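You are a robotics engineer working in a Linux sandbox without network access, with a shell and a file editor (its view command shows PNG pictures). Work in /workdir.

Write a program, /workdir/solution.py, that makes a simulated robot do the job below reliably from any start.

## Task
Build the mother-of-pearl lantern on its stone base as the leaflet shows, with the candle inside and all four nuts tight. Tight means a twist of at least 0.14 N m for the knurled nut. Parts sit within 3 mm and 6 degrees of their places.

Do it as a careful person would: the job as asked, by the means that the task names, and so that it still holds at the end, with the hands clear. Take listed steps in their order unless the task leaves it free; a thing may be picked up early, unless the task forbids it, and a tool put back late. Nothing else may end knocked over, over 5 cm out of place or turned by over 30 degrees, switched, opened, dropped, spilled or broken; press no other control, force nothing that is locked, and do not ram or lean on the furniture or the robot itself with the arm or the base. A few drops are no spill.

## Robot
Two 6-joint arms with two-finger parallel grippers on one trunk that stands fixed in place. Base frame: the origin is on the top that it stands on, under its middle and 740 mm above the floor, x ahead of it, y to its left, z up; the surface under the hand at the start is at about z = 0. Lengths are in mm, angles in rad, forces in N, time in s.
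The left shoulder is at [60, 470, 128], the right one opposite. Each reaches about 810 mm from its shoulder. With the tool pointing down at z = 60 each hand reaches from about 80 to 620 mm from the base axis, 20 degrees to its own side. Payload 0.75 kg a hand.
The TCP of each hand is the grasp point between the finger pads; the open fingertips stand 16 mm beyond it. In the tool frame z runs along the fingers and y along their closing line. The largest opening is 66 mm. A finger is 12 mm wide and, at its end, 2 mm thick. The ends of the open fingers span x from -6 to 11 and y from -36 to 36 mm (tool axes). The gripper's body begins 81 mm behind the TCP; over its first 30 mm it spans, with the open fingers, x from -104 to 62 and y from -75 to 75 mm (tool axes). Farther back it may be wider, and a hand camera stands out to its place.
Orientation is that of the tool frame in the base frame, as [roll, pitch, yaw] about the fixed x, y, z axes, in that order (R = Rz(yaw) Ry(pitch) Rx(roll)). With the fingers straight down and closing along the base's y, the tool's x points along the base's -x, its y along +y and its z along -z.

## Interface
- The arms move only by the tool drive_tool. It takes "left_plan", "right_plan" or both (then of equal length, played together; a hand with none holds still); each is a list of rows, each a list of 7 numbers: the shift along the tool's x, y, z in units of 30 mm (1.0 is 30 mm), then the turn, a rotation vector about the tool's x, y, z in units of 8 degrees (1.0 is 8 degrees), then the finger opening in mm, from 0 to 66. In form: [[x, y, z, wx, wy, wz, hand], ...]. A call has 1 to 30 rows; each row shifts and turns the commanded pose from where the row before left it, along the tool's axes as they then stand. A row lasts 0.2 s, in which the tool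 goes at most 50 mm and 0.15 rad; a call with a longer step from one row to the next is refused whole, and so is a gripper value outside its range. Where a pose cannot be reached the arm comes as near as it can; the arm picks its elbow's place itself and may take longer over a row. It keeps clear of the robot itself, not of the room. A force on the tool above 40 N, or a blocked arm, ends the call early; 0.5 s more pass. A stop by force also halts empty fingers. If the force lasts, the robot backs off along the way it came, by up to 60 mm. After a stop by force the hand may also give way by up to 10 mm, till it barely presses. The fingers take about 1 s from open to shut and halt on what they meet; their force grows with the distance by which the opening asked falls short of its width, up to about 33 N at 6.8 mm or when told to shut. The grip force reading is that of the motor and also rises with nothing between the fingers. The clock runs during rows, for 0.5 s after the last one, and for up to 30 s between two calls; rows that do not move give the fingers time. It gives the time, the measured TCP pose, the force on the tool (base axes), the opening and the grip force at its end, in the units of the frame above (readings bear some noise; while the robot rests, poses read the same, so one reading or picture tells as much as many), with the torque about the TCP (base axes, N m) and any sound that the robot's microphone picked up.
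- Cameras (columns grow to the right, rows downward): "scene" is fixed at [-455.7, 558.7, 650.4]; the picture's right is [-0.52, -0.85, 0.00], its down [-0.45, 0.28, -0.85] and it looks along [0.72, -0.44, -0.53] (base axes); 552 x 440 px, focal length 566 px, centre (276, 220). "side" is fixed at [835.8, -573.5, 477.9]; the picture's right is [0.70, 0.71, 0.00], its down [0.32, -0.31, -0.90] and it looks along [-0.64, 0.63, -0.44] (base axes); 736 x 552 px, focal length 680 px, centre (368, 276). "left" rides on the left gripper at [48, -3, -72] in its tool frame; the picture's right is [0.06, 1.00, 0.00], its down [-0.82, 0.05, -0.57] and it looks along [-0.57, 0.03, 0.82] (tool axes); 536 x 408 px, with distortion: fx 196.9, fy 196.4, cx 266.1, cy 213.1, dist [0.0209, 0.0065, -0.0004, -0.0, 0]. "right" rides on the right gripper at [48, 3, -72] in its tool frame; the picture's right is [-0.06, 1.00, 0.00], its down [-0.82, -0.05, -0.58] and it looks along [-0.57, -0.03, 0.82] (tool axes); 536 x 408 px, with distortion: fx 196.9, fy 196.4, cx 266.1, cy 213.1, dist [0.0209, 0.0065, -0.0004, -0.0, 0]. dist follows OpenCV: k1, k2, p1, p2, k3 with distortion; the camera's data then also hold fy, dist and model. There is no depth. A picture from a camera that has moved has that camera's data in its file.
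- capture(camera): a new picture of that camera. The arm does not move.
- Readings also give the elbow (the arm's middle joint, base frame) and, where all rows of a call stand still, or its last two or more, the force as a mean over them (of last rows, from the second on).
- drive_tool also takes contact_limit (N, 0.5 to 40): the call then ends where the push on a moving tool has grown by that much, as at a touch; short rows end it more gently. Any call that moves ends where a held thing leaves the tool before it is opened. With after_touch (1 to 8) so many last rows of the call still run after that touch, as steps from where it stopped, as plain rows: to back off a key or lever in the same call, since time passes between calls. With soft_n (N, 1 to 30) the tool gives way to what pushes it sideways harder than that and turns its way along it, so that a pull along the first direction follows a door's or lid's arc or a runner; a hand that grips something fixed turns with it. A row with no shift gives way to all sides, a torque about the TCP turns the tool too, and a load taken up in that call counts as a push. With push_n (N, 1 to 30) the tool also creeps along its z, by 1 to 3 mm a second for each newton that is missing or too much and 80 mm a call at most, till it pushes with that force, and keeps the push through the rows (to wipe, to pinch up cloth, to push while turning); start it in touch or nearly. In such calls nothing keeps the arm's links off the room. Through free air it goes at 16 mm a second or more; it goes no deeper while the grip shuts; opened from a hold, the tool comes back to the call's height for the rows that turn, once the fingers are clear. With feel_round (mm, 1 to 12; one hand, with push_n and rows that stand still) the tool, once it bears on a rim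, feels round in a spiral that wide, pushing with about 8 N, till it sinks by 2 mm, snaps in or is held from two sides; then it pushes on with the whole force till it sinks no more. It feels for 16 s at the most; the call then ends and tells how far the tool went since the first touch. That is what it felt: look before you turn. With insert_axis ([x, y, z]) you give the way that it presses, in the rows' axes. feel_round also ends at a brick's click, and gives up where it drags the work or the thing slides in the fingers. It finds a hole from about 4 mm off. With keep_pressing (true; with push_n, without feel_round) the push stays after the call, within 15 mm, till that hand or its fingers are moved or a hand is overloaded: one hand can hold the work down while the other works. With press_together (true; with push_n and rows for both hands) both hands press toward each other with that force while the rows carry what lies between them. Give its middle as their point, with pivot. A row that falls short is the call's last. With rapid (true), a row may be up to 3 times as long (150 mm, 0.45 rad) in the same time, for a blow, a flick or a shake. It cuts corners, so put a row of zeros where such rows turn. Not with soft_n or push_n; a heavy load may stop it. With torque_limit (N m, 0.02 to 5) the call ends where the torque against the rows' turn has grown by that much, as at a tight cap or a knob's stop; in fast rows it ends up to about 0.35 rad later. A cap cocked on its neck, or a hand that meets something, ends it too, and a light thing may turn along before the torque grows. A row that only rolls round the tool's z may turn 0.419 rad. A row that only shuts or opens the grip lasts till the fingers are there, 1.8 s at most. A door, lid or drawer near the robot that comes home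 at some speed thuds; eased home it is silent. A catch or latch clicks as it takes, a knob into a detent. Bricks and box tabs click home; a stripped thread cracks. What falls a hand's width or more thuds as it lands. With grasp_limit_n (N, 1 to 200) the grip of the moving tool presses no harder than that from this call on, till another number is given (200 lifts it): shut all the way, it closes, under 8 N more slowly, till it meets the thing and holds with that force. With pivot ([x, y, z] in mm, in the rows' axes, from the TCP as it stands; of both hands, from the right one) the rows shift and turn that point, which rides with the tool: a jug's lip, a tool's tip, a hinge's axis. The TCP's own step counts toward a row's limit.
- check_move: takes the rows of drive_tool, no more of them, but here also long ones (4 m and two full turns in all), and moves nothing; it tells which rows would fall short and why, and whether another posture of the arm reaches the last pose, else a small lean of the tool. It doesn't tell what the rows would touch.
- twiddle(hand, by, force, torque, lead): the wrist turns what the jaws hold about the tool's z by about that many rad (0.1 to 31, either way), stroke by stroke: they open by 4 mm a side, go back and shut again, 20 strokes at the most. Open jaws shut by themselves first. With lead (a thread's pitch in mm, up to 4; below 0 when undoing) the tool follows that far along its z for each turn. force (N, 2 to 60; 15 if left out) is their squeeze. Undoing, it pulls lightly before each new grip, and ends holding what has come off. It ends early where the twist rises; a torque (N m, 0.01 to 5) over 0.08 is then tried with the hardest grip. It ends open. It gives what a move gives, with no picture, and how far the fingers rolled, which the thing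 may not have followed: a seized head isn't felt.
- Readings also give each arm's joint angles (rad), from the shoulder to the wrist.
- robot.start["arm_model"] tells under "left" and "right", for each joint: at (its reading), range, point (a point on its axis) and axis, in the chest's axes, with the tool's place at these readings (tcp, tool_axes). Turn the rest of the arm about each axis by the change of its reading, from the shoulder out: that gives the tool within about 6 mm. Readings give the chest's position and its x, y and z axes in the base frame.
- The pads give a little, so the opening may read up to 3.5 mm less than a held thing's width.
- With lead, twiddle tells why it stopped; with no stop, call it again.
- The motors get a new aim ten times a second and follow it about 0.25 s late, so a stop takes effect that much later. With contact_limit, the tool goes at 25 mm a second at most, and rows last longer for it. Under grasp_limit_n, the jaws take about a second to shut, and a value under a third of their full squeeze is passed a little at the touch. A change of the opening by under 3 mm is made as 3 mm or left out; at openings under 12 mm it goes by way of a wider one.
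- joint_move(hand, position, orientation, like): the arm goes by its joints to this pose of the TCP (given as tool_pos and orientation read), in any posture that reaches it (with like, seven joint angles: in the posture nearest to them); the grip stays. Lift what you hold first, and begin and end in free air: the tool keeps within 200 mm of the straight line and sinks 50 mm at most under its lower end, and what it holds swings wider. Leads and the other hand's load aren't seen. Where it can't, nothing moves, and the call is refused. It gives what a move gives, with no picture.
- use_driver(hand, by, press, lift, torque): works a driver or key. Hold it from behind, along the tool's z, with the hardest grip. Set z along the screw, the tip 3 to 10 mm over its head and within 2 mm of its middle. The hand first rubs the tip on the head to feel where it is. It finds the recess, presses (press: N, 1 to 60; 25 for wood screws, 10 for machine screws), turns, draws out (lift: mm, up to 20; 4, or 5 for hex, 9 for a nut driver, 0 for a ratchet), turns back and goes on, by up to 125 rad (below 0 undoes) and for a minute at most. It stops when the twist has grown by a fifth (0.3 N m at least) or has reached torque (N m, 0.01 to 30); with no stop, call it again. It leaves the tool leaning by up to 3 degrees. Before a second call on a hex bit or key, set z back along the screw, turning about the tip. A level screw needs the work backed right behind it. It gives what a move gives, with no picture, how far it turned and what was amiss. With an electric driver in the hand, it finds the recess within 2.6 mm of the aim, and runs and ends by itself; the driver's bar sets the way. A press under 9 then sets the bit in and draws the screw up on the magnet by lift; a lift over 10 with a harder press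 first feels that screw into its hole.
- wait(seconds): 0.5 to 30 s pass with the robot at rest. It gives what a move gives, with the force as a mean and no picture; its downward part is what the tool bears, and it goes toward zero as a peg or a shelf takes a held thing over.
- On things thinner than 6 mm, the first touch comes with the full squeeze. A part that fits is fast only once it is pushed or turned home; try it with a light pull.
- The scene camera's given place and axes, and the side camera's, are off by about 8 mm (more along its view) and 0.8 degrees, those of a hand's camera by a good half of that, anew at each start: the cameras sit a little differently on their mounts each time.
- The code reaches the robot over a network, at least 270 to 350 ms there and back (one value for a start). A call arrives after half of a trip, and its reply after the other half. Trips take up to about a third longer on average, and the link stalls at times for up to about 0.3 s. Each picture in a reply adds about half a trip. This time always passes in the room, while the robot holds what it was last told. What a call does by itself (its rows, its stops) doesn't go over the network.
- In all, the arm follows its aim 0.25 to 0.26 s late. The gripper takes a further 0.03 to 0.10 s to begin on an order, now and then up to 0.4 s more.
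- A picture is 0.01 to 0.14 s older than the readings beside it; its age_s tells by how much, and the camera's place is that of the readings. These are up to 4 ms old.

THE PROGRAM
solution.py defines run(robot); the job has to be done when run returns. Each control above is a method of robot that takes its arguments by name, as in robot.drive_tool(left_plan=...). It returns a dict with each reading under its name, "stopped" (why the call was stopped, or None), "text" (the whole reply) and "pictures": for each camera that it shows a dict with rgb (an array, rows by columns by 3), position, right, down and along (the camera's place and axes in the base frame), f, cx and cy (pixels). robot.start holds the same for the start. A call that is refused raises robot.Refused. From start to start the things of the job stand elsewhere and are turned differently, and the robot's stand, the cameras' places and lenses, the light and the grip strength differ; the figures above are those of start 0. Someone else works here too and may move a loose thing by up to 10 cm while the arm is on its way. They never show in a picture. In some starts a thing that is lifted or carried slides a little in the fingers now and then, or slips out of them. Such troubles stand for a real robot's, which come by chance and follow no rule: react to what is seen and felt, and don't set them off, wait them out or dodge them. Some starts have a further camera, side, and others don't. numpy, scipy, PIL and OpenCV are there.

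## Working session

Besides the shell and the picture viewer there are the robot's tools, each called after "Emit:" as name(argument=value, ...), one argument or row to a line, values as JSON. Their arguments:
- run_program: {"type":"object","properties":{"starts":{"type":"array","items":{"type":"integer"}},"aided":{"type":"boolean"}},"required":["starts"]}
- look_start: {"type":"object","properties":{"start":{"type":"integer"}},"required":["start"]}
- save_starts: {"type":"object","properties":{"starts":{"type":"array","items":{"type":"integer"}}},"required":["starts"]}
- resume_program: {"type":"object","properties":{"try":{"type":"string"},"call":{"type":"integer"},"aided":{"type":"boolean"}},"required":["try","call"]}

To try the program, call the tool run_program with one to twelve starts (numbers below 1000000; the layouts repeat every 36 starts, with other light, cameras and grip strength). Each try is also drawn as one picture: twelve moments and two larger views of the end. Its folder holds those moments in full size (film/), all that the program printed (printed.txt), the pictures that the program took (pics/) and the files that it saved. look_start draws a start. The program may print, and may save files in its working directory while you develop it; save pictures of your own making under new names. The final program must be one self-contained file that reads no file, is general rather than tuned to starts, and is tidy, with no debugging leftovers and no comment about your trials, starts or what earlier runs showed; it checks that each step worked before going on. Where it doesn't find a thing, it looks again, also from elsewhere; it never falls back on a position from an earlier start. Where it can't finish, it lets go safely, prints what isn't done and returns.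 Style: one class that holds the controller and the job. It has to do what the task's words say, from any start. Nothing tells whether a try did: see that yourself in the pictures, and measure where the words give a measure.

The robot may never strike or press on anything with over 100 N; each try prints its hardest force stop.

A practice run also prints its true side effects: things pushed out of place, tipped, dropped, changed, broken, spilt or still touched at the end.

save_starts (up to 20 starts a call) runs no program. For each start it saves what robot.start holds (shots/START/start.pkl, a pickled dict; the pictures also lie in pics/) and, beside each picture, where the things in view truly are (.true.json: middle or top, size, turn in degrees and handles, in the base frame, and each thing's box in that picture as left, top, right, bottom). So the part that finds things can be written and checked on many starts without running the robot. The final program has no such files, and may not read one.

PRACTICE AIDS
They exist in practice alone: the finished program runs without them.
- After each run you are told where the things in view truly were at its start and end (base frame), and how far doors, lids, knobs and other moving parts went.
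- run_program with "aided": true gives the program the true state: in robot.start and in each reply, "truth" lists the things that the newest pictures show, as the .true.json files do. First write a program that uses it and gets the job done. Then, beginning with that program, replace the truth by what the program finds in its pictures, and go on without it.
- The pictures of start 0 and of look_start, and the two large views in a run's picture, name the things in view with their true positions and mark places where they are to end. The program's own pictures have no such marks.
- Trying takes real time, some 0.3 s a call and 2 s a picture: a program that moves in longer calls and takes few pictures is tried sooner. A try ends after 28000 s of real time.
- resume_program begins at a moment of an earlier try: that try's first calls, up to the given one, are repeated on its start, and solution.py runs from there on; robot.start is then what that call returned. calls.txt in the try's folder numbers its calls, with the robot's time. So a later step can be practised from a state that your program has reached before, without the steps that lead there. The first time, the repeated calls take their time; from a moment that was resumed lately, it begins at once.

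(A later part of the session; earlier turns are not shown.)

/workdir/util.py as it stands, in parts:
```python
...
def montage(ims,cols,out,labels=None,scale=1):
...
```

```bash
cd /workdir && cat src/f_motion.py | sed -n '1,92p;128,211p'; cat src/g_planning.py
```

```text
    # ---- moving

    def order(self, name, arm, **arguments):
        """One call of the robot for an arm; gives why it was stopped, if it was."""
        try:
            self.reading = getattr(self.robot, name)(**arguments)
        except self.robot.Refused as refusal:
            return f"refused, {refusal}"
        arm.opening, arm.travelled = self.reading[arm.side + "_opening"], []
        for side in self.arms:
            self.arms[side].joints = self.read_joints(side)  # an arm at rest may still creep
        return self.reading["stopped"] or ("out of reach" if "out of reach" in self.reading["text"] else None)

    @staticmethod
    def command_for(arm, joints):
        aim = joints + (arm.leads * lead_terms(arm.side, joints, arm.way)).sum(1)
        aim[2] = max(aim[2], ELBOW_BEND + 0.12)
        return aim

    @staticmethod
    def learn_leads(arm):
        """Learns sag and friction from where the joints came to rest, of those that travelled one way at the end."""
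        terms = lead_terms(arm.side, arm.joints, arm.way)
        for j in arm.travelled:
            doubt = arm.lead_doubt[j] + np.diag([0.5e-3, 0, 0.4e-3, 0]) ** 2
            gain = doubt @ terms[j] / (terms[j] @ doubt @ terms[j] + 2.5e-3 ** 2)
            arm.leads[j] += gain * np.clip(arm.aim[j] - arm.joints[j] - arm.leads[j] @ terms[j], -8e-3, 8e-3)
            arm.lead_doubt[j] = doubt - np.outer(gain, terms[j] @ doubt)

    def restate(self, arm):
        """Sets the arm's command outright; a long series of rows lets it drift."""
        tool = chain(arm.side, arm.aim)[6]
        stopped = self.order("joint_move", arm, hand=arm.side, position=tool[:3, 3].tolist(),
                             orientation=Rotation.from_matrix(tool[:3, :3]).as_euler("xyz").tolist(),
                             like=np.insert(arm.aim * JOINT_SIGNS[arm.side], 2, 0).tolist())
        if stopped:
            print(f"The {arm.side} arm did not take a new command: {stopped}")

    def take_over(self, arm, joints):
        """Gives an arm whose command is not known a new one."""
        arm.way = np.zeros(6)
        arm.aim = self.command_for(arm, joints)
        self.restate(arm)

    def check_hold(self, arm):
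        """Notes a held part as lost if the fingers have closed on nothing."""
        part = arm.held
        if part and arm.opening < part.width / 2:
            arm.held, part.tried = None, []
            self.lose(part)
            raise Trouble(f"the {part.kind} slipped out of the fingers")

    def follow(self, arm, path, opening=None, learn=True):
        """Drives through joint readings, one a row, with the command led by what sag and friction take."""
        arm.grip = arm.grip if opening is None else float(opening)
        rows, last, start = [], arm.joints, arm.joints
        for joints in path:
            moved = abs(joints - last) > 1e-3
            arm.way, last = np.where(moved, np.sign(joints - last), arm.way), np.where(moved, joints, last)
            aim = self.command_for(arm, joints)
            poses = [chain(arm.side, between)[6]
                     for between in np.linspace(arm.aim, aim, int(stride_between(arm.side, arm.aim, aim) / 31) + 2)]
            rows += [[*(step_of(inv(a) @ b) / ROW_UNITS).tolist(), arm.grip] for a, b in zip(poses, poses[1:])]
            arm.aim = aim
        for first in range(0, len(rows), 30):
            stopped = self.order("drive_tool", arm, **{arm.side + "_plan": rows[first:first + 30]})
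            if stopped:
                self.note("STOP", stopped, self.pose(arm)[:3, 3].round())  # DEV
                self.take_over(arm, arm.joints)
                self.set_grip(arm, arm.grip)
            self.check_hold(arm)
            if stopped:
                raise Trouble(f"the {arm.side} arm was stopped: {stopped}")
        self.tally(arm, start, path, learn)  # DEV
        if learn:
            arm.travelled = np.flatnonzero((arm.joints - ([start] * 5 + list(path))[-6]) * arm.way > 3e-3)

    def relax(self, arm):
        """Takes the lead for friction off the command, so that the arm rests without strain."""
        arm.way = np.zeros(6)
        self.follow(arm, [arm.joints], learn=False)

    def set_grip(self, arm, opening):
        arm.grip = float(opening)
        self.order("drive_tool", arm, **{arm.side + "_plan": [[0.0] * 6 + [arm.grip]] * 2})

    def joints_to(self, arm, tool):
        """The joint readings at which the hand truly has a pose."""
        joints = joints_for(arm.side, tool)
        return joints - self.joint_errors(arm, joints - self.joint_errors(arm, joints))

    def detours(self, arm, goal):
        """The corners of ways to some joint angles, each with the lack of room that will do for it.

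        They go ever higher, then step aside as well, and at last are left to chance.
        """
        ends, rises = (arm.joints, goal), sorted(itertools.product((0, 40, 90, 150, 220), repeat=2), key=sum)
        for aside, heights in itertools.product(((0, 0), (120, 0), (0, 90), (-80, 0)), rises):
            first, last = (raised(arm.side, end, height) for end, height in zip(ends, heights))
            yield [first, raised(arm.side, first, 0, *aside), raised(arm.side, last, 0, *aside), last], 0.0
        for _ in range(200):
            yield [raised(arm.side, end, *self.rng.uniform([0, -60, -60], [220, 100, 100])) for end in ends], 0.3

    def travel(self, arm, tool, opening=None):
        """Moves the hand to a pose by the first way that keeps clear of all things."""
        self.restate(arm)
        world, goal = self.obstacles(arm.held, self.limb(self.other(arm))), self.joints_to(arm, tool)
        hand = self.hand(arm, [max(arm.opening, opening or 0)], arm.held)

        def room(joints):
            pose = self.hand_pose(arm, joints)
            height = carry(pose, hand.corners)[:, 2].min()
            return clearance(hand, pose, world, self.leeway(arm, joints, hand, min(25, height)))

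        ends, best = (room(arm.joints), room(goal)), None
        for corners, tolerated in self.detours(arm, goal):
            path = np.vstack([arm.joints] + [np.linspace(a, b, int(stride_between(arm.side, a, b) / 7) + 2)[1:]
                                             for a, b in zip([arm.joints, *corners], [*corners, goal]) if a is not b])
            gone = 7 * np.arange(len(path))
            needs = np.minimum(20, np.minimum(ends[0] + 0.15 * gone, ends[1] + 0.15 * gone[::-1]) - 2)
            rooms, lack = np.zeros(len(path)), 0
            for index in np.argsort(np.arange(len(path)) % 4, kind="stable"):
                rooms[index] = room(path[index])
                lack = max(lack, (needs[index] - rooms[index]) / max(needs[index], 3))
                if best and lack >= best.lack:
                    break
            else:
                best = Record(path=path, rooms=rooms, lack=lack)
            if best.lack <= tolerated:
                break
        if best.lack > 0.7 or ends[1] < -4:
            raise Trouble(f"the {arm.side} hand has no free way")
        rows, index = [], 0
        while index < len(best.path) - 1:
            pace = min(best.rooms[index:index + 5].min() / 6, 1 + index, (len(best.path) - index) / 2)
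            index += int(np.clip(pace, 1, 4))
            rows.append(best.path[index])
        self.follow(arm, rows, opening)

    def park(self, arm):
        if not arm.parked:
            self.travel(arm, outward_pose(arm.side, *PARKED))
            arm.parked = True

    def call_on(self, arm):
        """Clears the table for an arm."""
        self.park(self.other(arm))
        arm.parked = False

    def watch(self, arm, depth):
        """Has the free hand look at the plate that an arm is about to lower by some depth; lists that hand if it can.

        Where the plate does not stand out from what lies behind it, the hand tries another side.
        """
        helper, plate, sights = self.other(arm), self.pose(arm.held), []
        sweep = pack([(body.form, shift(z=-z) @ self.pose(body)) for body in self.limb(arm) for z in (0, depth)])

        def rate(away, sight):
            return away / max(abs(sight @ plate[:3, 1]), 0.05) + 200 * sum(sight @ poor > 0.95 for poor in sights)

        while len(sights) < 3:
            tool = self.vantage(helper, plate[:3, 3], range(-45, 46, 15), (15, 30, 45), (210, 250, 290, 330), rate,
                                [(sweep, 45), (self.obstacles(), 25)])
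            if tool is None:
                break
            helper.parked = False
            self.travel(helper, tool, 66)
            self.look(arm)
            self.look(helper)
            sight = plate[:3, 3] - self.camera(helper)[:3, 3]
            sights.append(sight / norm(sight))
            self.note("watch share %.2f" % arm.held.group_share, sights[-1].round(2))  # DEV
            if arm.held.group_share > 0.35:
                break
        return [helper] if sights else []

    # ---- planning

    @staticmethod
    def station(part, parent, local, world, gate=0.0, seat=None, rank=0, lean=shift(), cost=0.0):
        """A place where a hand may take a part or leave it; the opening that leads there lies `gate` above it."""
        return Record(part=part, parent=parent, local=local, world=world, gate=gate, seat=seat, rank=rank, lean=lean,
                      rise=max(gate + 14, 40 * (seat is None)), cost=cost, holds={})

    def place_of(self, station):
        """The pose of a station, in line with the parts that guide a part into it."""
        guides = self.all(PARTS[station.part.kind].guide) if station.parent is self.base else []
        slips = [guide.local[:2, 3] - PARTS[guide.kind].seats[guide.seat][:2, 3] for guide in guides
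                 if guide.seat is not None and norm(guide.local[:2, 3] - station.local[:2, 3]) < 50]
        return self.pose(station.parent) @ shift(*np.mean(slips or [(0, 0)], 0)) @ station.local

    def is_free(self, parent, local, part):
        point = carry(self.pose(parent) @ local, part.form.centre)
        return all(norm(carry(self.pose(body), body.form.centre) - point) > 20 for body in self.known()
                   if body is not part and (body.kind == part.kind or body.kind in PLATES))

    def best_hold(self, arm, grasp, station):
        """The cheapest way for a grasp to serve a station, among the part's equal turns, or None."""
        rules, options, seated = PARTS[station.part.kind], [], station.seat is not None
        screwed = seated and station.part.kind == "nut"
        if screwed and (grasp.tool[2, 2] > -0.995 or norm(grasp.tool[:2, 3]) > 3.5):
            return None
        place = self.place_of(station)
        for like in np.array(rules.likes) @ station.lean:
            if screwed:  # the wrist is wound back to where a stroke begins
                like = like @ spin(2, self.joints_to(arm, place @ like @ grasp.tool)[5] + STROKE)
            tool = place @ like @ grasp.tool
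            tries = sum(side == arm.side and norm(old[:3, 3] - tool[:3, 3]) + 80 * norm(old[:3, 2] - tool[:3, 2]) < 12
                        for side, old in station.part.tried)
            if tool[2, 2] < -0.45 + 0.1 * grasp.give and abs(tool[2, 1]) < 0.2 and tries < 2:
                joints = np.array([self.joints_to(arm, shift(z=z) @ tool) for z in (0, station.rise)])
                spare = room_to_limits(joints).min(0)
                if spare.min() > -0.06 * grasp.give:
                    strain = np.maximum(1 - spare / [0.2, 0.2, 0.3, 0.3, 0.2, 0.3], 0) ** 2 @ [1, 1, 2, 1, 1, 1]
                    strain = 0.3 * joints[0, 3] ** 2 + (3 * strain if screwed else strain + 0.12 * joints[0, 5] ** 2)
                    options.append((station.cost + strain + 2 * tries, like, tool, joints))
        best, hand = None, options and self.hand(arm, [grasp.width - 1, grasp.width + 10 if seated else grasp.opening])
        least = 1 - 2 * grasp.give
        for cost, like, tool, joints in sorted(options, key=lambda option: option[0]):
            if best and cost >= best.cost:
                break
            if carry(tool, hand.corners)[:, 2].min() < least - 0.5:
                continue
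            if tool[2, 2] > -0.9 and clearance(FOREARM_PACK, chain(arm.side, joints[0])[3], station.world, 15) < 15:
                continue
            leeway = min(self.leeway(arm, posture, hand, 8) for posture in joints)
            for drop in range(0, 1 + rules.drop * seated, 2):
                room = leeway
                for z in np.arange(drop, station.rise + 12, 12):
                    room = clearance(hand, shift(z=z) @ tool, station.world, room) if room > least else room
                roomy = cost + drop / 4
                total = roomy + (8 - room) ** 2 / 16 + 4 * (room <= 1)
                if room > least and (not best or total < best.cost):
                    best = Record(arm=arm, grasp=grasp, station=station, like=like, drop=drop, cost=total)
                if best and best.cost <= roomy:
                    break
        return best

    def hold_at(self, station, arm, grasp):
        if (arm.side, id(grasp)) not in station.holds:
            station.holds[arm.side, id(grasp)] = self.best_hold(arm, grasp, station)
        return station.holds[arm.side, id(grasp)]

    def holds_at(self, station, awkward=False):
        kind = station.part.kind
        choice = TIPPING_GRASPS[kind] if station.rank else PARTS[kind].grasps + SPARE_GRASPS[kind] * awkward
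        holds = (self.hold_at(station, arm, grasp) for arm in self.arms.values() for grasp in choice)
        return [hold for hold in holds if hold]

    def takes_of(self, parts, awkward=False):
        """The holds that take any of some parts; awkward ones use spare grasps, and may turn the part as they close."""
        takes = []
        for part in parts:
            world, play = self.obstacles(part), 4 if part.parent else 9
            if part.rank:
                play = 22 * (part.kind == "nut")
            for tip in (0, -1, 1) if awkward and play else (0,):
                lean = shift(z=12) @ spin(0, tip * play * DEG) @ shift(z=-12)
                here = self.station(part, None, self.pose(part), world, part.gate,
                                    rank=part.rank, lean=lean, cost=1.5 * abs(tip))
                takes += self.holds_at(here, awkward)
        return takes

    def cheapest_move(self, takes, stations):
        """Of some holds that take a part, the cheapest that can also leave it at one of some stations.

        After setbacks chance has a say, so that the same move is not tried over and over.
        """
        pairs = ((take, self.hold_at(station, take.arm, take.grasp)) for take in takes for station in stations)
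        moves = [Record(take=take, leave=leave, cost=6 + take.grasp.cost + take.cost + leave.cost
                        + self.rng.uniform(0, max(self.setbacks - 1, 0))) for take, leave in pairs if leave]
        return min(moves, key=lambda move: move.cost, default=None)

    def free_seats(self, part, world, leans=(0, 2, 4, 6, 8)):
        """The seats that are open to a part; a nut may lean a little for a far rod."""
        rules = PARTS[part.kind]
        return [self.station(part, self.base, local, world, rules.gate, seat, 0, spin(1, -lean * DEG), lean * 0.75)
                for seat, local in enumerate(rules.seats) if self.is_free(self.base, local, part)
                for lean in (leans if part.kind == "nut" else (0,))]

    def free_slots(self, part, world, rank=0):
        """Where a plate or a post can wait: in a rack, and an upright plate also on a panel in the lantern."""
        rules, racks = PARTS["pane"], [rack for rack in self.known() if rack.kind in RACKS]
        places = [(self.base, rules.seats[panel.seat], rules.gate) for panel in self.all("panel")
                  if panel.seat is not None and part.kind in PLATES and not rank]
        places += [(rack, slot @ ON_END[part.kind] if rank else slot, RACK_DEPTH) for rack in racks
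                   if part.kind in (("post",) if rack.kind == "post rack" else PLATES)
                   for slot in rack_slots(rack.kind)]
        return [self.station(part, parent, local, world, gate, rank=rank) for parent, local, gate in places
                if self.is_free(parent, local, part)]

    def crowded(self, part):
        """The obstacles as they will be once the lantern stands and the frame has left its stand."""
        lantern = Record(kind="lantern", form=FINISHED, parent=self.base, local=shift())
        return self.obstacles(part, [lantern, *self.stands])

    def table_stops(self, part, rest, rank):
        """Places on the bare table that both hands reach, the handiest first, each with the part's turns."""
        world = self.crowded(part)
        probe = pack([(shape(prism(circle(4, count=4), 1, 60, ANY)), shift())])
        size = norm(carry(rest, part.form.corners)[:, :2], axis=1).max()
        spots = np.mgrid[60:470:20, -260:261:20].reshape(2, -1).T
        far = np.max([norm(spots - shoulder[:2], axis=1) for shoulder in SHOULDERS.values()], 0)
        spots, far = spots[far < 650], far[far < 650]
        rooms = np.array([clearance(probe, shift(*spot), world, size + 60) for spot in spots]) - size
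        merits = np.where(rooms > 8, rooms - np.maximum(far - 520, 0) / 2, -np.inf)
        while np.isfinite(merits.max()):
            spot = spots[merits.argmax()]
            merits[norm(spots - spot, axis=1) < 35] = -np.inf
            yield [self.station(part, None, shift(*spot) @ turn @ rest, world, rank=rank)
                   for turn in turns_about_z(12)[:12 if rank else max(12 // len(PARTS[part.kind].likes), 1)]]

    def stops(self, part, world, rank):
        """Batches of places where a part can wait in a posture of some rank."""
        rest = dict(RESTS[part.kind]).get(rank)
        if rest is None or part.kind in PLATES and not rank:
            return [[slot] for slot in self.free_slots(part, world, rank)]
        return list(itertools.islice(self.table_stops(part, rest, rank), 8 if rank else 26))

    def by_way_of(self, takes, batches, goals, best=None):
        """The first move of the cheapest way from some holds over one stop to a goal, if that beats a given move."""
        for count, stops in enumerate(batches):
            if best and count > (12 if stops[0].parent else 2 if stops[0].rank else 5):
                break
            for stop in stops:
                first = self.cheapest_move(takes, [stop])
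                onward = first and self.cheapest_move(self.holds_at(stop), goals)
                if onward and (not best or first.cost + onward.cost < best.cost):
                    best = Record(take=first.take, leave=first.leave, cost=first.cost + onward.cost)
        return best

    def plan(self, part, takes, two_stops=False):
        """The first move of the cheapest way from some holds to a free seat, by way of a stop or two if need be.

        Where no such way is in sight, it is a gain to bring a fallen part nearer to upright.
        """
        world = self.obstacles(part)
        goals = self.free_seats(part, world)
        if two_stops and not part.rank:
            goals = [stop for stops in self.stops(part, world, 0)[:12] for stop in stops
                     if self.cheapest_move(self.holds_at(stop), goals)]
        best = None if part.regrip else self.cheapest_move(takes, goals)
        for rank in range(part.rank + 1):
            batches = [] if best and best.cost < 13 else self.stops(part, world, rank)
            best = self.by_way_of(takes, batches, goals, best)
            goals = sum(batches[:8], [])
            best = best or self.cheapest_move(takes, goals * (rank < part.rank))
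            if best:
                break
        return best

    def next_take(self, loose):
        """The move that brings one of some loose parts on; a seated pane may move to a seat that they do not get to."""
        loose = [part for part in loose if part.parent is self.base] or loose
        stranded = [part for part in loose if not self.takes_of([part])]
        movable = [pane for pane in self.all("pane")
                   if loose[0].kind == "pane" and not loose[0].rank and pane.seat is not None and pane.handled < 2]

        def plan_for(parts, awkward=False, two_stops=False):
            part = loose[0] if parts is movable else parts[0]
            return self.plan(part, self.takes_of(parts, awkward), two_stops)

        return (stranded and plan_for(stranded, True) or plan_for(loose) or plan_for(loose, True)
                or plan_for(loose, True, two_stops=True) or movable and plan_for(movable))

    def next_leave(self, arm):
        """Where the held part can go with the grasp as it truly is; a little less room and reach will do for that."""
        part = arm.held
        grasp = Record(tool=inv(part.local), width=part.width, opening=part.width + 14, cost=0, give=1)
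        takes = [Record(arm=arm, grasp=grasp, cost=0)]
        return (self.plan(part, takes) or self.plan(part, takes, two_stops=True)
                or self.cheapest_move(takes, sum(self.stops(part, self.obstacles(part), part.rank), [])))
```

```bash
cd /workdir && cp solution.py tmp/final_039.py && rm -rf tmp/src_039 && cp -r src tmp/src_039 && python -c "import solution; print('imports')" && rm -rf __pycache__ && df -h /workdir | tail -1
```

```text
imports
/dev/vda        252G   30G   52G  37% /
```

Emit:
run_program(
  starts=[282,283,284,285,286,287,288,289,290,291,292,293],
)

```text
start 282: the program ran to its end; ended at 2161 s after 1035 calls; force stops 0; side effects: none; picture: runs/039_start282/film.png
truly, at the start (base frame, mm): candle cup middle [504.0, 355.0, 10.0], turned -73.0 degrees; pillar candle middle [170.0, 37.0, 20.0], turned -100.0 degrees; corner post middle [247.0, 220.0, 64.0], turned -81.0 degrees; corner post middle [256.0, 167.0, 64.0], turned -81.0 degrees; corner post middle [265.0, 113.0, 64.0], turned -81.0 degrees; corner post middle [273.0, 60.0, 64.0], turned -81.0 degrees; carved panel middle [451.0, 223.0, 25.0], turned -2.0 degrees; carved panel middle [449.0, 177.0, 25.0], turned -2.0 degrees; carved panel middle [447.0, 132.0, 25.0], turned -2.0 degrees; carved panel middle [445.0, 86.0, 25.0], turned -2.0 degrees; shell pane middle [383.0, -229.0, 34.0], turned 9.0 degrees; shell pane middle [391.0, -274.0, 34.0], turned 9.0 degrees; shell pane middle [398.0, -320.0, 34.0], turned 9.0 degrees; shell pane middle [406.0, -365.0, 34.0], turned 9.0 degrees; top frame middle [303.0, -504.0, 19.0], turned -75.0 degrees; copper cowl middle [271.0, 437.0, 26.0], turned -52.0 degrees
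truly, at the end (base frame, mm): candle cup middle [328.0, -106.0, 40.0], turned -151.0 degrees; pillar candle middle [328.0, -107.0, 54.0], turned -88.0 degrees; corner post middle [374.0, -64.0, 83.0], turned -94.0 degrees; corner post middle [282.0, -147.0, 83.0], turned -92.0 degrees; corner post middle [287.0, -60.0, 83.0], turned -92.0 degrees; corner post middle [370.0, -152.0, 83.0], turned 177.0 degrees; carved panel middle [372.0, -108.0, 56.0], turned -93.0 degrees; carved panel middle [327.0, -150.0, 56.0], turned 178.0 degrees; carved panel middle [331.0, -62.0, 56.0], turned -3.0 degrees; carved panel middle [284.0, -104.0, 56.0], turned -93.0 degrees; shell pane middle [331.0, -61.0, 105.0], turned -3.0 degrees; shell pane middle [327.0, -149.0, 105.0], turned -3.0 degrees; shell pane middle [373.0, -108.0, 105.0], turned 87.0 degrees; shell pane middle [285.0, -103.0, 105.0], turned 87.0 degrees; top frame middle [328.0, -106.0, 140.0], turned -3.0 degrees; copper cowl middle [328.0, -107.0, 162.0], turned -145.0 degrees
The lantern is built and its nuts are tight.

start 283: the program ran to its end; ended at 2229 s after 1103 calls; force stops 0; side effects: none; picture: runs/039_start283/film.png
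truly, at the start (base frame, mm): candle cup middle [221.0, 371.0, 10.0], turned 142.0 degrees; pillar candle middle [551.0, 226.0, 20.0], turned -12.0 degrees; corner post middle [205.0, 232.0, 64.0], turned -92.0 degrees; corner post middle [203.0, 178.0, 64.0], turned -92.0 degrees; corner post middle [201.0, 125.0, 64.0], turned -92.0 degrees; corner post middle [199.0, 71.0, 64.0], turned -92.0 degrees; carved panel middle [311.0, 267.0, 25.0], turned -6.0 degrees; carved panel middle [306.0, 221.0, 25.0], turned -6.0 degrees; carved panel middle [301.0, 175.0, 25.0], turned -6.0 degrees; carved panel middle [295.0, 130.0, 25.0], turned -6.0 degrees; shell pane middle [315.0, -171.0, 34.0], turned -2.0 degrees; shell pane middle [314.0, -217.0, 34.0], turned -2.0 degrees; shell pane middle [312.0, -263.0, 34.0], turned -2.0 degrees; shell pane middle [311.0, -309.0, 34.0], turned -2.0 degrees; top frame middle [356.0, -424.0, 19.0], turned -92.0 degrees; copper cowl middle [508.0, 377.0, 26.0], turned -156.0 degrees
truly, at the end (base frame, mm): candle cup middle [279.0, -60.0, 40.0], turned 80.0 degrees; pillar candle middle [278.0, -61.0, 54.0], turned -168.0 degrees; corner post middle [234.0, -102.0, 83.0], turned -91.0 degrees; corner post middle [324.0, -16.0, 83.0], turned -91.0 degrees; corner post middle [236.0, -14.0, 83.0], turned -91.0 degrees; corner post middle [322.0, -104.0, 83.0], turned 179.0 degrees; carved panel middle [279.0, -15.0, 56.0], turned -1.0 degrees; carved panel middle [235.0, -58.0, 56.0], turned 89.0 degrees; carved panel middle [323.0, -60.0, 56.0], turned 89.0 degrees; carved panel middle [279.0, -103.0, 56.0], turned -1.0 degrees; shell pane middle [280.0, -15.0, 105.0], turned -1.0 degrees; shell pane middle [278.0, -102.0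, 105.0], turned -1.0 degrees; shell pane middle [323.0, -60.0, 105.0], turned 89.0 degrees; shell pane middle [235.0, -58.0, 105.0], turned 89.0 degrees; top frame middle [278.0, -59.0, 140.0], turned -1.0 degrees; copper cowl middle [279.0, -59.0, 162.0], turned 158.0 degrees
Setback: the post has slid in the fingers.
Setback: the nut is not where it was.
The lantern is built and its nuts are tight.

start 284: the program ran to its end; ended at 2307 s after 1106 calls; force stops 0; side effects: none; picture: runs/039_start284/film.png
truly, at the start (base frame, mm): candle cup middle [603.0, 268.0, 10.0], turned 113.0 degrees; pillar candle middle [153.0, 236.0, 20.0], turned 91.0 degrees; corner post middle [287.0, 334.0, 64.0], turned -104.0 degrees; corner post middle [274.0, 282.0, 64.0], turned -104.0 degrees; corner post middle [261.0, 230.0, 64.0], turned -104.0 degrees; corner post middle [248.0, 177.0, 64.0], turned -104.0 degrees; carved panel middle [392.0, 274.0, 25.0], turned -4.0 degrees; carved panel middle [388.0, 228.0, 25.0], turned -4.0 degrees; carved panel middle [385.0, 182.0, 25.0], turned -4.0 degrees; carved panel middle [381.0, 136.0, 25.0], turned -4.0 degrees; shell pane middle [395.0, -166.0, 34.0], turned -26.0 degrees; shell pane middle [374.0, -207.0, 34.0], turned -26.0 degrees; shell pane middle [354.0, -249.0, 34.0], turned -26.0 degrees; shell pane middle [334.0, -290.0, 34.0], turned -26.0 degrees; top frame middle [415.0, -444.0, 19.0], turned -97.0 degrees; copper cowl middle [249.0, 473.0, 26.0], turned -56.0 degrees
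truly, at the end (base frame, mm): candle cup middle [331.0, -6.0, 40.0], turned -104.0 degrees; pillar candle middle [332.0, -5.0, 54.0], turned 70.0 degrees; corner post middle [291.0, 41.0, 83.0], turned -95.0 degrees; corner post middle [284.0, -47.0, 83.0], turned 177.0 degrees; corner post middle [379.0, 34.0, 83.0], turned -95.0 degrees; corner post middle [372.0, -54.0, 83.0], turned -95.0 degrees; carved panel middle [336.0, 37.0, 56.0], turned -5.0 degrees; carved panel middle [288.0, -3.0, 56.0], turned -95.0 degrees; carved panel middle [376.0, -11.0, 56.0], turned -95.0 degrees; carved panel middle [329.0, -50.0, 56.0], turned 175.0 degrees; shell pane middle [335.0, 37.0, 105.0], turned -5.0 degrees; shell pane middle [375.0, -10.0, 105.0], turned 85.0 degrees; shell pane middle [329.0, -50.0, 105.0], turned -5.0 degrees; shell pane middle [287.0, -3.0, 105.0], turned 85.0 degrees; top frame middle [332.0, -6.0, 140.0], turned -5.0 degrees; copper cowl middle [332.0, -5.0, 162.0], turned -61.0 degrees
Setback: the nut slipped out of the fingers.
The lantern is built and its nuts are tight.

start 285: the program ran to its end; ended at 2294 s after 1098 calls; force stops 0; side effects: none; picture: runs/039_start285/film.png
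truly, at the start (base frame, mm): candle cup middle [135.0, 355.0, 10.0], turned -97.0 degrees; pillar candle middle [147.0, 25.0, 20.0], turned -95.0 degrees; corner post middle [246.0, 254.0, 64.0], turned -89.0 degrees; corner post middle [246.0, 200.0, 64.0], turned -89.0 degrees; corner post middle [247.0, 146.0, 64.0], turned -89.0 degrees; corner post middle [248.0, 92.0, 64.0], turned -89.0 degrees; carved panel middle [389.0, 198.0, 25.0], turned -8.0 degrees; carved panel middle [383.0, 152.0, 25.0], turned -8.0 degrees; carved panel middle [377.0, 107.0, 25.0], turned -8.0 degrees; carved panel middle [371.0, 61.0, 25.0], turned -8.0 degrees; shell pane middle [396.0, -270.0, 34.0], turned -6.0 degrees; shell pane middle [391.0, -316.0, 34.0], turned -6.0 degrees; shell pane middle [386.0, -361.0, 34.0], turned -6.0 degrees; shell pane middle [380.0, -407.0, 34.0], turned -6.0 degrees; top frame middle [284.0, -546.0, 19.0], turned -115.0 degrees; copper cowl middle [441.0, 347.0, 26.0], turned 43.0 degrees
truly, at the end (base frame, mm): candle cup middle [331.0, -105.0, 40.0], turned -107.0 degrees; pillar candle middle [331.0, -105.0, 54.0], turned -81.0 degrees; corner post middle [375.0, -61.0, 83.0], turned -179.0 degrees; corner post middle [288.0, -149.0, 83.0], turned -180.0 degrees; corner post middle [287.0, -61.0, 83.0], turned -89.0 degrees; corner post middle [376.0, -149.0, 83.0], turned 179.0 degrees; carved panel middle [332.0, -149.0, 56.0], turned -180.0 degrees; carved panel middle [331.0, -61.0, 56.0], turned 0.0 degrees; carved panel middle [376.0, -105.0, 56.0], turned -90.0 degrees; carved panel middle [288.0, -106.0, 56.0], turned -90.0 degrees; shell pane middle [331.0, -61.0, 105.0], turned 0.0 degrees; shell pane middle [332.0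, -149.0, 105.0], turned 0.0 degrees; shell pane middle [375.0, -106.0, 105.0], turned 90.0 degrees; shell pane middle [288.0, -106.0, 105.0], turned 90.0 degrees; top frame middle [332.0, -105.0, 140.0], turned 0.0 degrees; copper cowl middle [332.0, -104.0, 162.0], turned -33.0 degrees
Setback: the panel has slid in the fingers.
The lantern is built and its nuts are tight.

start 286: the program ran to its end; ended at 2409 s after 1183 calls; force stops 0; side effects: none; picture: runs/039_start286/film.png
truly, at the start (base frame, mm): candle cup middle [298.0, 160.0, 10.0], turned 172.0 degrees; pillar candle middle [544.0, 232.0, 20.0], turned 22.0 degrees; corner post middle [141.0, 156.0, 64.0], turned -75.0 degrees; corner post middle [155.0, 104.0, 64.0], turned -75.0 degrees; corner post middle [169.0, 52.0, 64.0], turned -75.0 degrees; corner post middle [182.0, -1.0, 64.0], turned -75.0 degrees; carved panel middle [413.0, 166.0, 25.0], turned 5.0 degrees; carved panel middle [417.0, 120.0, 25.0], turned 5.0 degrees; carved panel middle [422.0, 74.0, 25.0], turned 5.0 degrees; carved panel middle [426.0, 29.0, 25.0], turned 5.0 degrees; shell pane middle [432.0, -262.0, 34.0], turned -6.0 degrees; shell pane middle [427.0, -308.0, 34.0], turned -6.0 degrees; shell pane middle [423.0, -354.0, 34.0], turned -6.0 degrees; shell pane middle [418.0, -400.0, 34.0], turned -6.0 degrees; top frame middle [377.0, -566.0, 19.0], turned -99.0 degrees; copper cowl middle [174.0, 319.0, 26.0], turned -135.0 degrees
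truly, at the end (base frame, mm): candle cup middle [328.0, -105.0, 40.0], turned -159.0 degrees; corner post middle [373.0, -62.0, 83.0], turned 178.0 degrees; corner post middle [371.0, -150.0, 83.0], turned 178.0 degrees; corner post middle [282.0, -148.0, 83.0], turned 179.0 degrees; corner post middle [286.0, -60.0, 83.0], turned 178.0 degrees; carved panel middle [330.0, -61.0, 56.0], turned -1.0 degrees; carved panel middle [372.0, -106.0, 56.0], turned -91.0 degrees; carved panel middle [284.0, -104.0, 56.0], turned -92.0 degrees; carved panel middle [327.0, -149.0, 56.0], turned 179.0 degrees; shell pane middle [330.0, -62.0, 105.0], turned -1.0 degrees; shell pane middle [328.0, -149.0, 105.0], turned -1.0 degrees; shell pane middle [284.0, -104.0, 105.0], turned 88.0 degrees; shell pane middle [371.0, -106.0, 105.0], turned 89.0 degrees; top frame middle [329.0, -105.0, 140.0], turned -2.0 degrees; copper cowl middle [328.0, -104.0, 162.0], turned 148.0 degrees; knurled nut middle [285.0, -60.0, 155.0], turned 165.0 degrees
Setback: the pane has slid in the fingers.
Setback: the nut is not where it was.
The lantern is built and its nuts are tight.

start 287: the program ran to its end; ended at 2303 s after 1149 calls; force stops 0; side effects: none; picture: runs/039_start287/film.png
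truly, at the start (base frame, mm): candle cup middle [213.0, 31.0, 10.0], turned -177.0 degrees; pillar candle middle [480.0, 247.0, 20.0], turned 105.0 degrees; corner post middle [278.0, 321.0, 64.0], turned -87.0 degrees; corner post middle [281.0, 267.0, 64.0], turned -87.0 degrees; corner post middle [284.0, 213.0, 64.0], turned -87.0 degrees; corner post middle [287.0, 159.0, 64.0], turned -87.0 degrees; carved panel middle [396.0, 293.0, 25.0], turned -1.0 degrees; carved panel middle [395.0, 247.0, 25.0], turned -1.0 degrees; carved panel middle [394.0, 201.0, 25.0], turned -1.0 degrees; carved panel middle [393.0, 155.0, 25.0], turned -1.0 degrees; shell pane middle [367.0, -215.0, 34.0], turned 10.0 degrees; shell pane middle [375.0, -260.0, 34.0], turned 10.0 degrees; shell pane middle [382.0, -306.0, 34.0], turned 10.0 degrees; shell pane middle [390.0, -351.0, 34.0], turned 10.0 degrees; top frame middle [325.0, -478.0, 19.0], turned -105.0 degrees; copper cowl middle [70.0, 133.0, 26.0], turned 176.0 degrees
truly, at the end (base frame, mm): candle cup middle [325.0, -54.0, 40.0], turned 169.0 degrees; pillar candle middle [325.0, -53.0, 54.0], turned 47.0 degrees; corner post middle [284.0, -99.0, 83.0], turned -178.0 degrees; corner post middle [372.0, -97.0, 83.0], turned -178.0 degrees; corner post middle [369.0, -9.0, 83.0], turned -88.0 degrees; corner post middle [281.0, -11.0, 83.0], turned -88.0 degrees; carved panel middle [326.0, -10.0, 56.0], turned -178.0 degrees; carved panel middle [283.0, -55.0, 56.0], turned -89.0 degrees; carved panel middle [327.0, -98.0, 56.0], turned -179.0 degrees; carved panel middle [370.0, -52.0, 56.0], turned -88.0 degrees; shell pane middle [326.0, -9.0, 105.0], turned 2.0 degrees; shell pane middle [328.0, -98.0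, 105.0], turned 1.0 degrees; shell pane middle [371.0, -53.0, 105.0], turned 92.0 degrees; shell pane middle [282.0, -55.0, 105.0], turned 91.0 degrees; top frame middle [327.0, -54.0, 140.0], turned 1.0 degrees; copper cowl middle [328.0, -53.0, 162.0], turned 148.0 degrees
The lantern is built and its nuts are tight.

start 288: the program ran to its end; ended at 2196 s after 1027 calls; force stops 0; side effects: none; picture: runs/039_start288/film.png
truly, at the start (base frame, mm): candle cup middle [158.0, 177.0, 10.0], turned -43.0 degrees; pillar candle middle [370.0, 475.0, 20.0], turned -20.0 degrees; corner post middle [293.0, 359.0, 64.0], turned -91.0 degrees; corner post middle [292.0, 305.0, 64.0], turned -91.0 degrees; corner post middle [290.0, 251.0, 64.0], turned -91.0 degrees; corner post middle [289.0, 197.0, 64.0], turned -91.0 degrees; carved panel middle [380.0, 304.0, 25.0], turned 0.0 degrees; carved panel middle [380.0, 258.0, 25.0], turned 0.0 degrees; carved panel middle [380.0, 212.0, 25.0], turned 0.0 degrees; carved panel middle [380.0, 166.0, 25.0], turned 0.0 degrees; shell pane middle [379.0, -128.0, 34.0], turned -4.0 degrees; shell pane middle [376.0, -174.0, 34.0], turned -4.0 degrees; shell pane middle [373.0, -220.0, 34.0], turned -4.0 degrees; shell pane middle [370.0, -266.0, 34.0], turned -4.0 degrees; top frame middle [232.0, -315.0, 19.0], turned -79.0 degrees; copper cowl middle [118.0, 323.0, 26.0], turned 162.0 degrees
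truly, at the end (base frame, mm): candle cup middle [326.0, 0.0, 40.0], turned -61.0 degrees; pillar candle middle [325.0, 1.0, 54.0], turned -112.0 degrees; corner post middle [284.0, 46.0, 83.0], turned -92.0 degrees; corner post middle [280.0, -42.0, 83.0], turned 179.0 degrees; corner post middle [368.0, -45.0, 83.0], turned 177.0 degrees; corner post middle [372.0, 43.0, 83.0], turned -3.0 degrees; carved panel middle [328.0, 44.0, 56.0], turned -2.0 degrees; carved panel middle [282.0, 2.0, 56.0], turned -92.0 degrees; carved panel middle [370.0, -1.0, 56.0], turned -92.0 degrees; carved panel middle [324.0, -43.0, 56.0], turned 178.0 degrees; shell pane middle [327.0, 45.0, 105.0], turned 178.0 degrees; shell pane middle [370.0, -1.0, 105.0], turned 88.0 degrees; shell pane middle [324.0, -43.0, 105.0], turned -2.0 degrees; shell pane middle [282.0, 3.0, 105.0], turned 88.0 degrees; top frame middle [326.0, 0.0, 140.0], turned -2.0 degrees; copper cowl middle [327.0, 0.0, 162.0], turned 22.0 degrees
Setback: the post has slid in the fingers.
Setback: the cowl has slid in the fingers.
The lantern is built and its nuts are tight.

start 289: the program ran to its end; ended at 2337 s after 1076 calls; force stops 1, the hardest at 40 N; side effects: none; picture: runs/039_start289/film.png
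truly, at the start (base frame, mm): candle cup middle [185.0, 268.0, 10.0], turned -63.0 degrees; pillar candle middle [153.0, 101.0, 20.0], turned -179.0 degrees; corner post middle [282.0, 200.0, 64.0], turned -95.0 degrees; corner post middle [277.0, 147.0, 64.0], turned -95.0 degrees; corner post middle [273.0, 93.0, 64.0], turned -95.0 degrees; corner post middle [268.0, 39.0, 64.0], turned -95.0 degrees; carved panel middle [392.0, 196.0, 25.0], turned 3.0 degrees; carved panel middle [394.0, 150.0, 25.0], turned 3.0 degrees; carved panel middle [397.0, 104.0, 25.0], turned 3.0 degrees; carved panel middle [399.0, 58.0, 25.0], turned 3.0 degrees; shell pane middle [381.0, -228.0, 34.0], turned 7.0 degrees; shell pane middle [386.0, -274.0, 34.0], turned 7.0 degrees; shell pane middle [392.0, -320.0, 34.0], turned 7.0 degrees; shell pane middle [397.0, -365.0, 34.0], turned 7.0 degrees; top frame middle [419.0, -531.0, 19.0], turned -96.0 degrees; copper cowl middle [444.0, 361.0, 26.0], turned -27.0 degrees
truly, at the end (base frame, mm): candle cup middle [326.0, -108.0, 40.0], turned -94.0 degrees; pillar candle middle [327.0, -108.0, 54.0], turned -101.0 degrees; corner post middle [371.0, -65.0, 83.0], turned -93.0 degrees; corner post middle [283.0, -63.0, 83.0], turned -89.0 degrees; corner post middle [281.0, -151.0, 83.0], turned 179.0 degrees; corner post middle [369.0, -154.0, 83.0], turned 176.0 degrees; carved panel middle [370.0, -110.0, 56.0], turned -91.0 degrees; carved panel middle [328.0, -64.0, 56.0], turned -1.0 degrees; carved panel middle [326.0, -153.0, 56.0], turned 179.0 degrees; carved panel middle [282.0, -107.0, 56.0], turned -92.0 degrees; shell pane middle [327.0, -64.0, 105.0], turned -1.0 degrees; shell pane middle [324.0, -152.0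, 105.0], turned -1.0 degrees; shell pane middle [370.0, -110.0, 105.0], turned 89.0 degrees; shell pane middle [282.0, -108.0, 105.0], turned 88.0 degrees; top frame middle [327.0, -108.0, 140.0], turned -1.0 degrees; copper cowl middle [328.0, -107.0, 162.0], turned -118.0 degrees
Setback: the panel has slid in the fingers.
Setback: the panel has slid in the fingers.
The lantern is built and its nuts are tight.

start 290: the program ran to its end; ended at 2117 s after 1012 calls; force stops 0; side effects: none; picture: runs/039_start290/film.png
truly, at the start (base frame, mm): candle cup middle [133.0, 236.0, 10.0], turned -132.0 degrees; pillar candle middle [393.0, 59.0, 20.0], turned -98.0 degrees; corner post middle [227.0, 242.0, 64.0], turned -89.0 degrees; corner post middle [228.0, 188.0, 64.0], turned -89.0 degrees; corner post middle [230.0, 134.0, 64.0], turned -89.0 degrees; corner post middle [231.0, 80.0, 64.0], turned -89.0 degrees; carved panel middle [323.0, 268.0, 25.0], turned 14.0 degrees; carved panel middle [334.0, 224.0, 25.0], turned 14.0 degrees; carved panel middle [345.0, 179.0, 25.0], turned 14.0 degrees; carved panel middle [356.0, 134.0, 25.0], turned 14.0 degrees; shell pane middle [296.0, -218.0, 34.0], turned 12.0 degrees; shell pane middle [306.0, -263.0, 34.0], turned 12.0 degrees; shell pane middle [315.0, -308.0, 34.0], turned 12.0 degrees; shell pane middle [324.0, -353.0, 34.0], turned 12.0 degrees; top frame middle [303.0, -510.0, 19.0], turned -66.0 degrees; copper cowl middle [370.0, 389.0, 26.0], turned -59.0 degrees
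truly, at the end (base frame, mm): candle cup middle [281.0, -53.0, 40.0], turned -50.0 degrees; pillar candle middle [280.0, -53.0, 54.0], turned -147.0 degrees; corner post middle [233.0, -95.0, 83.0], turned 176.0 degrees; corner post middle [327.0, -13.0, 83.0], turned -94.0 degrees; corner post middle [239.0, -7.0, 83.0], turned -93.0 degrees; corner post middle [322.0, -101.0, 83.0], turned 176.0 degrees; carved panel middle [284.0, -10.0, 56.0], turned -4.0 degrees; carved panel middle [236.0, -51.0, 56.0], turned 86.0 degrees; carved panel middle [277.0, -98.0, 56.0], turned -4.0 degrees; carved panel middle [324.0, -57.0, 56.0], turned 87.0 degrees; shell pane middle [282.0, -9.0, 105.0], turned -4.0 degrees; shell pane middle [277.0, -99.0, 105.0], turned -4.0 degrees; shell pane middle [325.0, -57.0, 105.0], turned 87.0 degrees; shell pane middle [237.0, -51.0, 105.0], turned 86.0 degrees; top frame middle [281.0, -54.0, 140.0], turned -4.0 degrees; copper cowl middle [281.0, -55.0, 162.0], turned -108.0 degrees
The lantern is built and its nuts are tight.

start 291: the program ran to its end; ended at 2391 s after 1142 calls; force stops 0; side effects: none; picture: runs/039_start291/film.png
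truly, at the start (base frame, mm): candle cup middle [48.0, 279.0, 10.0], turned 143.0 degrees; pillar candle middle [99.0, 151.0, 20.0], turned -115.0 degrees; corner post middle [256.0, 265.0, 64.0], turned -86.0 degrees; corner post middle [259.0, 211.0, 64.0], turned -86.0 degrees; corner post middle [263.0, 157.0, 64.0], turned -86.0 degrees; corner post middle [267.0, 103.0, 64.0], turned -86.0 degrees; carved panel middle [377.0, 165.0, 25.0], turned 4.0 degrees; carved panel middle [380.0, 119.0, 25.0], turned 4.0 degrees; carved panel middle [384.0, 73.0, 25.0], turned 4.0 degrees; carved panel middle [387.0, 27.0, 25.0], turned 4.0 degrees; shell pane middle [380.0, -276.0, 34.0], turned 6.0 degrees; shell pane middle [385.0, -322.0, 34.0], turned 6.0 degrees; shell pane middle [390.0, -367.0, 34.0], turned 6.0 degrees; shell pane middle [395.0, -413.0, 34.0], turned 6.0 degrees; top frame middle [337.0, -540.0, 19.0], turned -95.0 degrees; copper cowl middle [502.0, 362.0, 26.0], turned -140.0 degrees
truly, at the end (base frame, mm): candle cup middle [326.0, -104.0, 40.0], turned 175.0 degrees; pillar candle middle [326.0, -105.0, 54.0], turned -99.0 degrees; corner post middle [369.0, -60.0, 83.0], turned -90.0 degrees; corner post middle [282.0, -148.0, 83.0], turned 179.0 degrees; corner post middle [281.0, -60.0, 83.0], turned -89.0 degrees; corner post middle [369.0, -148.0, 83.0], turned 180.0 degrees; carved panel middle [326.0, -148.0, 56.0], turned -179.0 degrees; carved panel middle [326.0, -60.0, 56.0], turned -180.0 degrees; carved panel middle [281.0, -104.0, 56.0], turned 90.0 degrees; carved panel middle [369.0, -104.0, 56.0], turned 90.0 degrees; shell pane middle [326.0, -60.0, 105.0], turned 0.0 degrees; shell pane middle [326.0, -149.0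, 105.0], turned 0.0 degrees; shell pane middle [370.0, -104.0, 105.0], turned 90.0 degrees; shell pane middle [282.0, -104.0, 105.0], turned 90.0 degrees; top frame middle [326.0, -105.0, 140.0], turned 0.0 degrees; copper cowl middle [326.0, -104.0, 162.0], turned 130.0 degrees
Setback: the panel has slid in the fingers.
The lantern is built and its nuts are tight.

start 292: the program ran to its end; ended at 2261 s after 1132 calls; force stops 1, the hardest at 40 N; side effects: none; picture: runs/039_start292/film.png
truly, at the start (base frame, mm): candle cup middle [488.0, 282.0, 10.0], turned -90.0 degrees; pillar candle middle [71.0, 118.0, 20.0], turned 5.0 degrees; corner post middle [272.0, 234.0, 64.0], turned -94.0 degrees; corner post middle [269.0, 180.0, 64.0], turned -94.0 degrees; corner post middle [265.0, 126.0, 64.0], turned -94.0 degrees; corner post middle [262.0, 73.0, 64.0], turned -94.0 degrees; carved panel middle [374.0, 219.0, 25.0], turned -4.0 degrees; carved panel middle [371.0, 173.0, 25.0], turned -4.0 degrees; carved panel middle [368.0, 128.0, 25.0], turned -4.0 degrees; carved panel middle [366.0, 82.0, 25.0], turned -4.0 degrees; shell pane middle [330.0, -275.0, 34.0], turned -12.0 degrees; shell pane middle [321.0, -320.0, 34.0], turned -12.0 degrees; shell pane middle [311.0, -365.0, 34.0], turned -12.0 degrees; shell pane middle [301.0, -410.0, 34.0], turned -12.0 degrees; top frame middle [362.0, -524.0, 19.0], turned -90.0 degrees; copper cowl middle [170.0, 329.0, 26.0], turned 72.0 degrees
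truly, at the end (base frame, mm): candle cup middle [332.0, -94.0, 40.0], turned 151.0 degrees; pillar candle middle [332.0, -93.0, 54.0], turned 6.0 degrees; corner post middle [287.0, -50.0, 83.0], turned -179.0 degrees; corner post middle [288.0, -138.0, 83.0], turned -89.0 degrees; corner post middle [374.0, -49.0, 83.0], turned -179.0 degrees; corner post middle [376.0, -137.0, 83.0], turned -179.0 degrees; carved panel middle [330.0, -49.0, 56.0], turned 1.0 degrees; carved panel middle [332.0, -138.0, 56.0], turned -179.0 degrees; carved panel middle [374.0, -93.0, 56.0], turned -89.0 degrees; carved panel middle [287.0, -95.0, 56.0], turned -89.0 degrees; shell pane middle [331.0, -49.0, 105.0], turned 1.0 degrees; shell pane middle [332.0, -137.0, 105.0], turned 1.0 degrees; shell pane middle [375.0, -93.0, 105.0], turned 91.0 degrees; shell pane middle [287.0, -94.0, 105.0], turned 91.0 degrees; top frame middle [332.0, -93.0, 140.0], turned 1.0 degrees; copper cowl middle [332.0, -93.0, 162.0], turned 27.0 degrees
Setback: the right arm was stopped: out of reach.
Setback: the right arm was stopped: stopped in row 7 (right hand): the force on the tool passed its limit at 40 N (the readings are from after the stop); the commanded pose is now the measured one.
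The lantern is built and its nuts are tight.

start 293: the program ran to its end; ended at 2065 s after 1027 calls; force stops 0; side effects: none; picture: runs/039_start293/film.png
truly, at the start (base frame, mm): candle cup middle [294.0, 365.0, 10.0], turned 12.0 degrees; pillar candle middle [186.0, 365.0, 20.0], turned -4.0 degrees; corner post middle [192.0, 265.0, 64.0], turned -124.0 degrees; corner post middle [162.0, 221.0, 64.0], turned -124.0 degrees; corner post middle [132.0, 176.0, 64.0], turned -124.0 degrees; corner post middle [102.0, 131.0, 64.0], turned -124.0 degrees; carved panel middle [411.0, 268.0, 25.0], turned 1.0 degrees; carved panel middle [411.0, 222.0, 25.0], turned 1.0 degrees; carved panel middle [412.0, 176.0, 25.0], turned 1.0 degrees; carved panel middle [413.0, 130.0, 25.0], turned 1.0 degrees; shell pane middle [391.0, -132.0, 34.0], turned 16.0 degrees; shell pane middle [403.0, -176.0, 34.0], turned 16.0 degrees; shell pane middle [416.0, -220.0, 34.0], turned 16.0 degrees; shell pane middle [428.0, -265.0, 34.0], turned 16.0 degrees; top frame middle [355.0, -459.0, 19.0], turned -122.0 degrees; copper cowl middle [484.0, 454.0, 26.0], turned 101.0 degrees
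truly, at the end (base frame, mm): pillar candle middle [332.0, 0.0, 54.0], turned -23.0 degrees; corner post middle [290.0, 46.0, 83.0], turned -94.0 degrees; corner post middle [285.0, -42.0, 83.0], turned 177.0 degrees; corner post middle [378.0, 40.0, 83.0], turned -94.0 degrees; corner post middle [373.0, -48.0, 83.0], turned 176.0 degrees; carved panel middle [335.0, 43.0, 56.0], turned -4.0 degrees; carved panel middle [287.0, 1.0, 56.0], turned -94.0 degrees; carved panel middle [375.0, -4.0, 56.0], turned -94.0 degrees; carved panel middle [329.0, -45.0, 56.0], turned -3.0 degrees; shell pane middle [335.0, 43.0, 105.0], turned -4.0 degrees; shell pane middle [375.0, -3.0, 105.0], turned 86.0 degrees; shell pane middle [328.0, -45.0, 105.0], turned -4.0 degrees; shell pane middle [288.0, 2.0, 105.0], turned 86.0 degrees; top frame middle [331.0, -2.0, 140.0], turned -4.0 degrees; copper cowl middle [332.0, -2.0, 162.0], turned 38.0 degrees; knurled nut middle [285.0, -43.0, 155.0], turned -31.0 degrees
Setback: the cup is not where it was.
The lantern is built and its nuts are tight.
```

```bash
cd /workdir && cat > tmp/endm.py <<'E'
import sys,glob; sys.path.insert(0,'/workdir')
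from util import *
ims=[];ns=[]
for d in sorted(glob.glob('/workdir/runs/%s_start*'%sys.argv[1])):
    fs=sorted((f for f in glob.glob(d+'/pics/*.png') if 'left' in f or 'right' in f),key=lambda f:int(f.split('/')[-1].split('_')[0]))
    im=cv2.imread(fs[-1])[0:300,80:480]; ims.append(im); ns.append(d[-3:])
montage(ims,4,'/workdir/tmp/a.jpg',ns,1.0)
E
python tmp/endm.py 039; ls runs/039_start286 runs/039_start286/film; head -5 runs/039_start286/calls.txt
```

```text
runs/039_start286:
calls.txt
film
film.png
pics
printed.txt
solution.py

runs/039_start286/film:
00_0s.png
01_54s.png
02_124s.png
03_204s.png
04_330s.png
05_515s.png
06_801s.png
07_989s.png
08_1232s.png
09_1520s.png
10_1976s.png
11_2409s.png
1 1.3 s joint_move
2 2.4 s joint_move
3 3.4 s joint_move
4 6.9 s drive_tool
5 7.9 s joint_move
```

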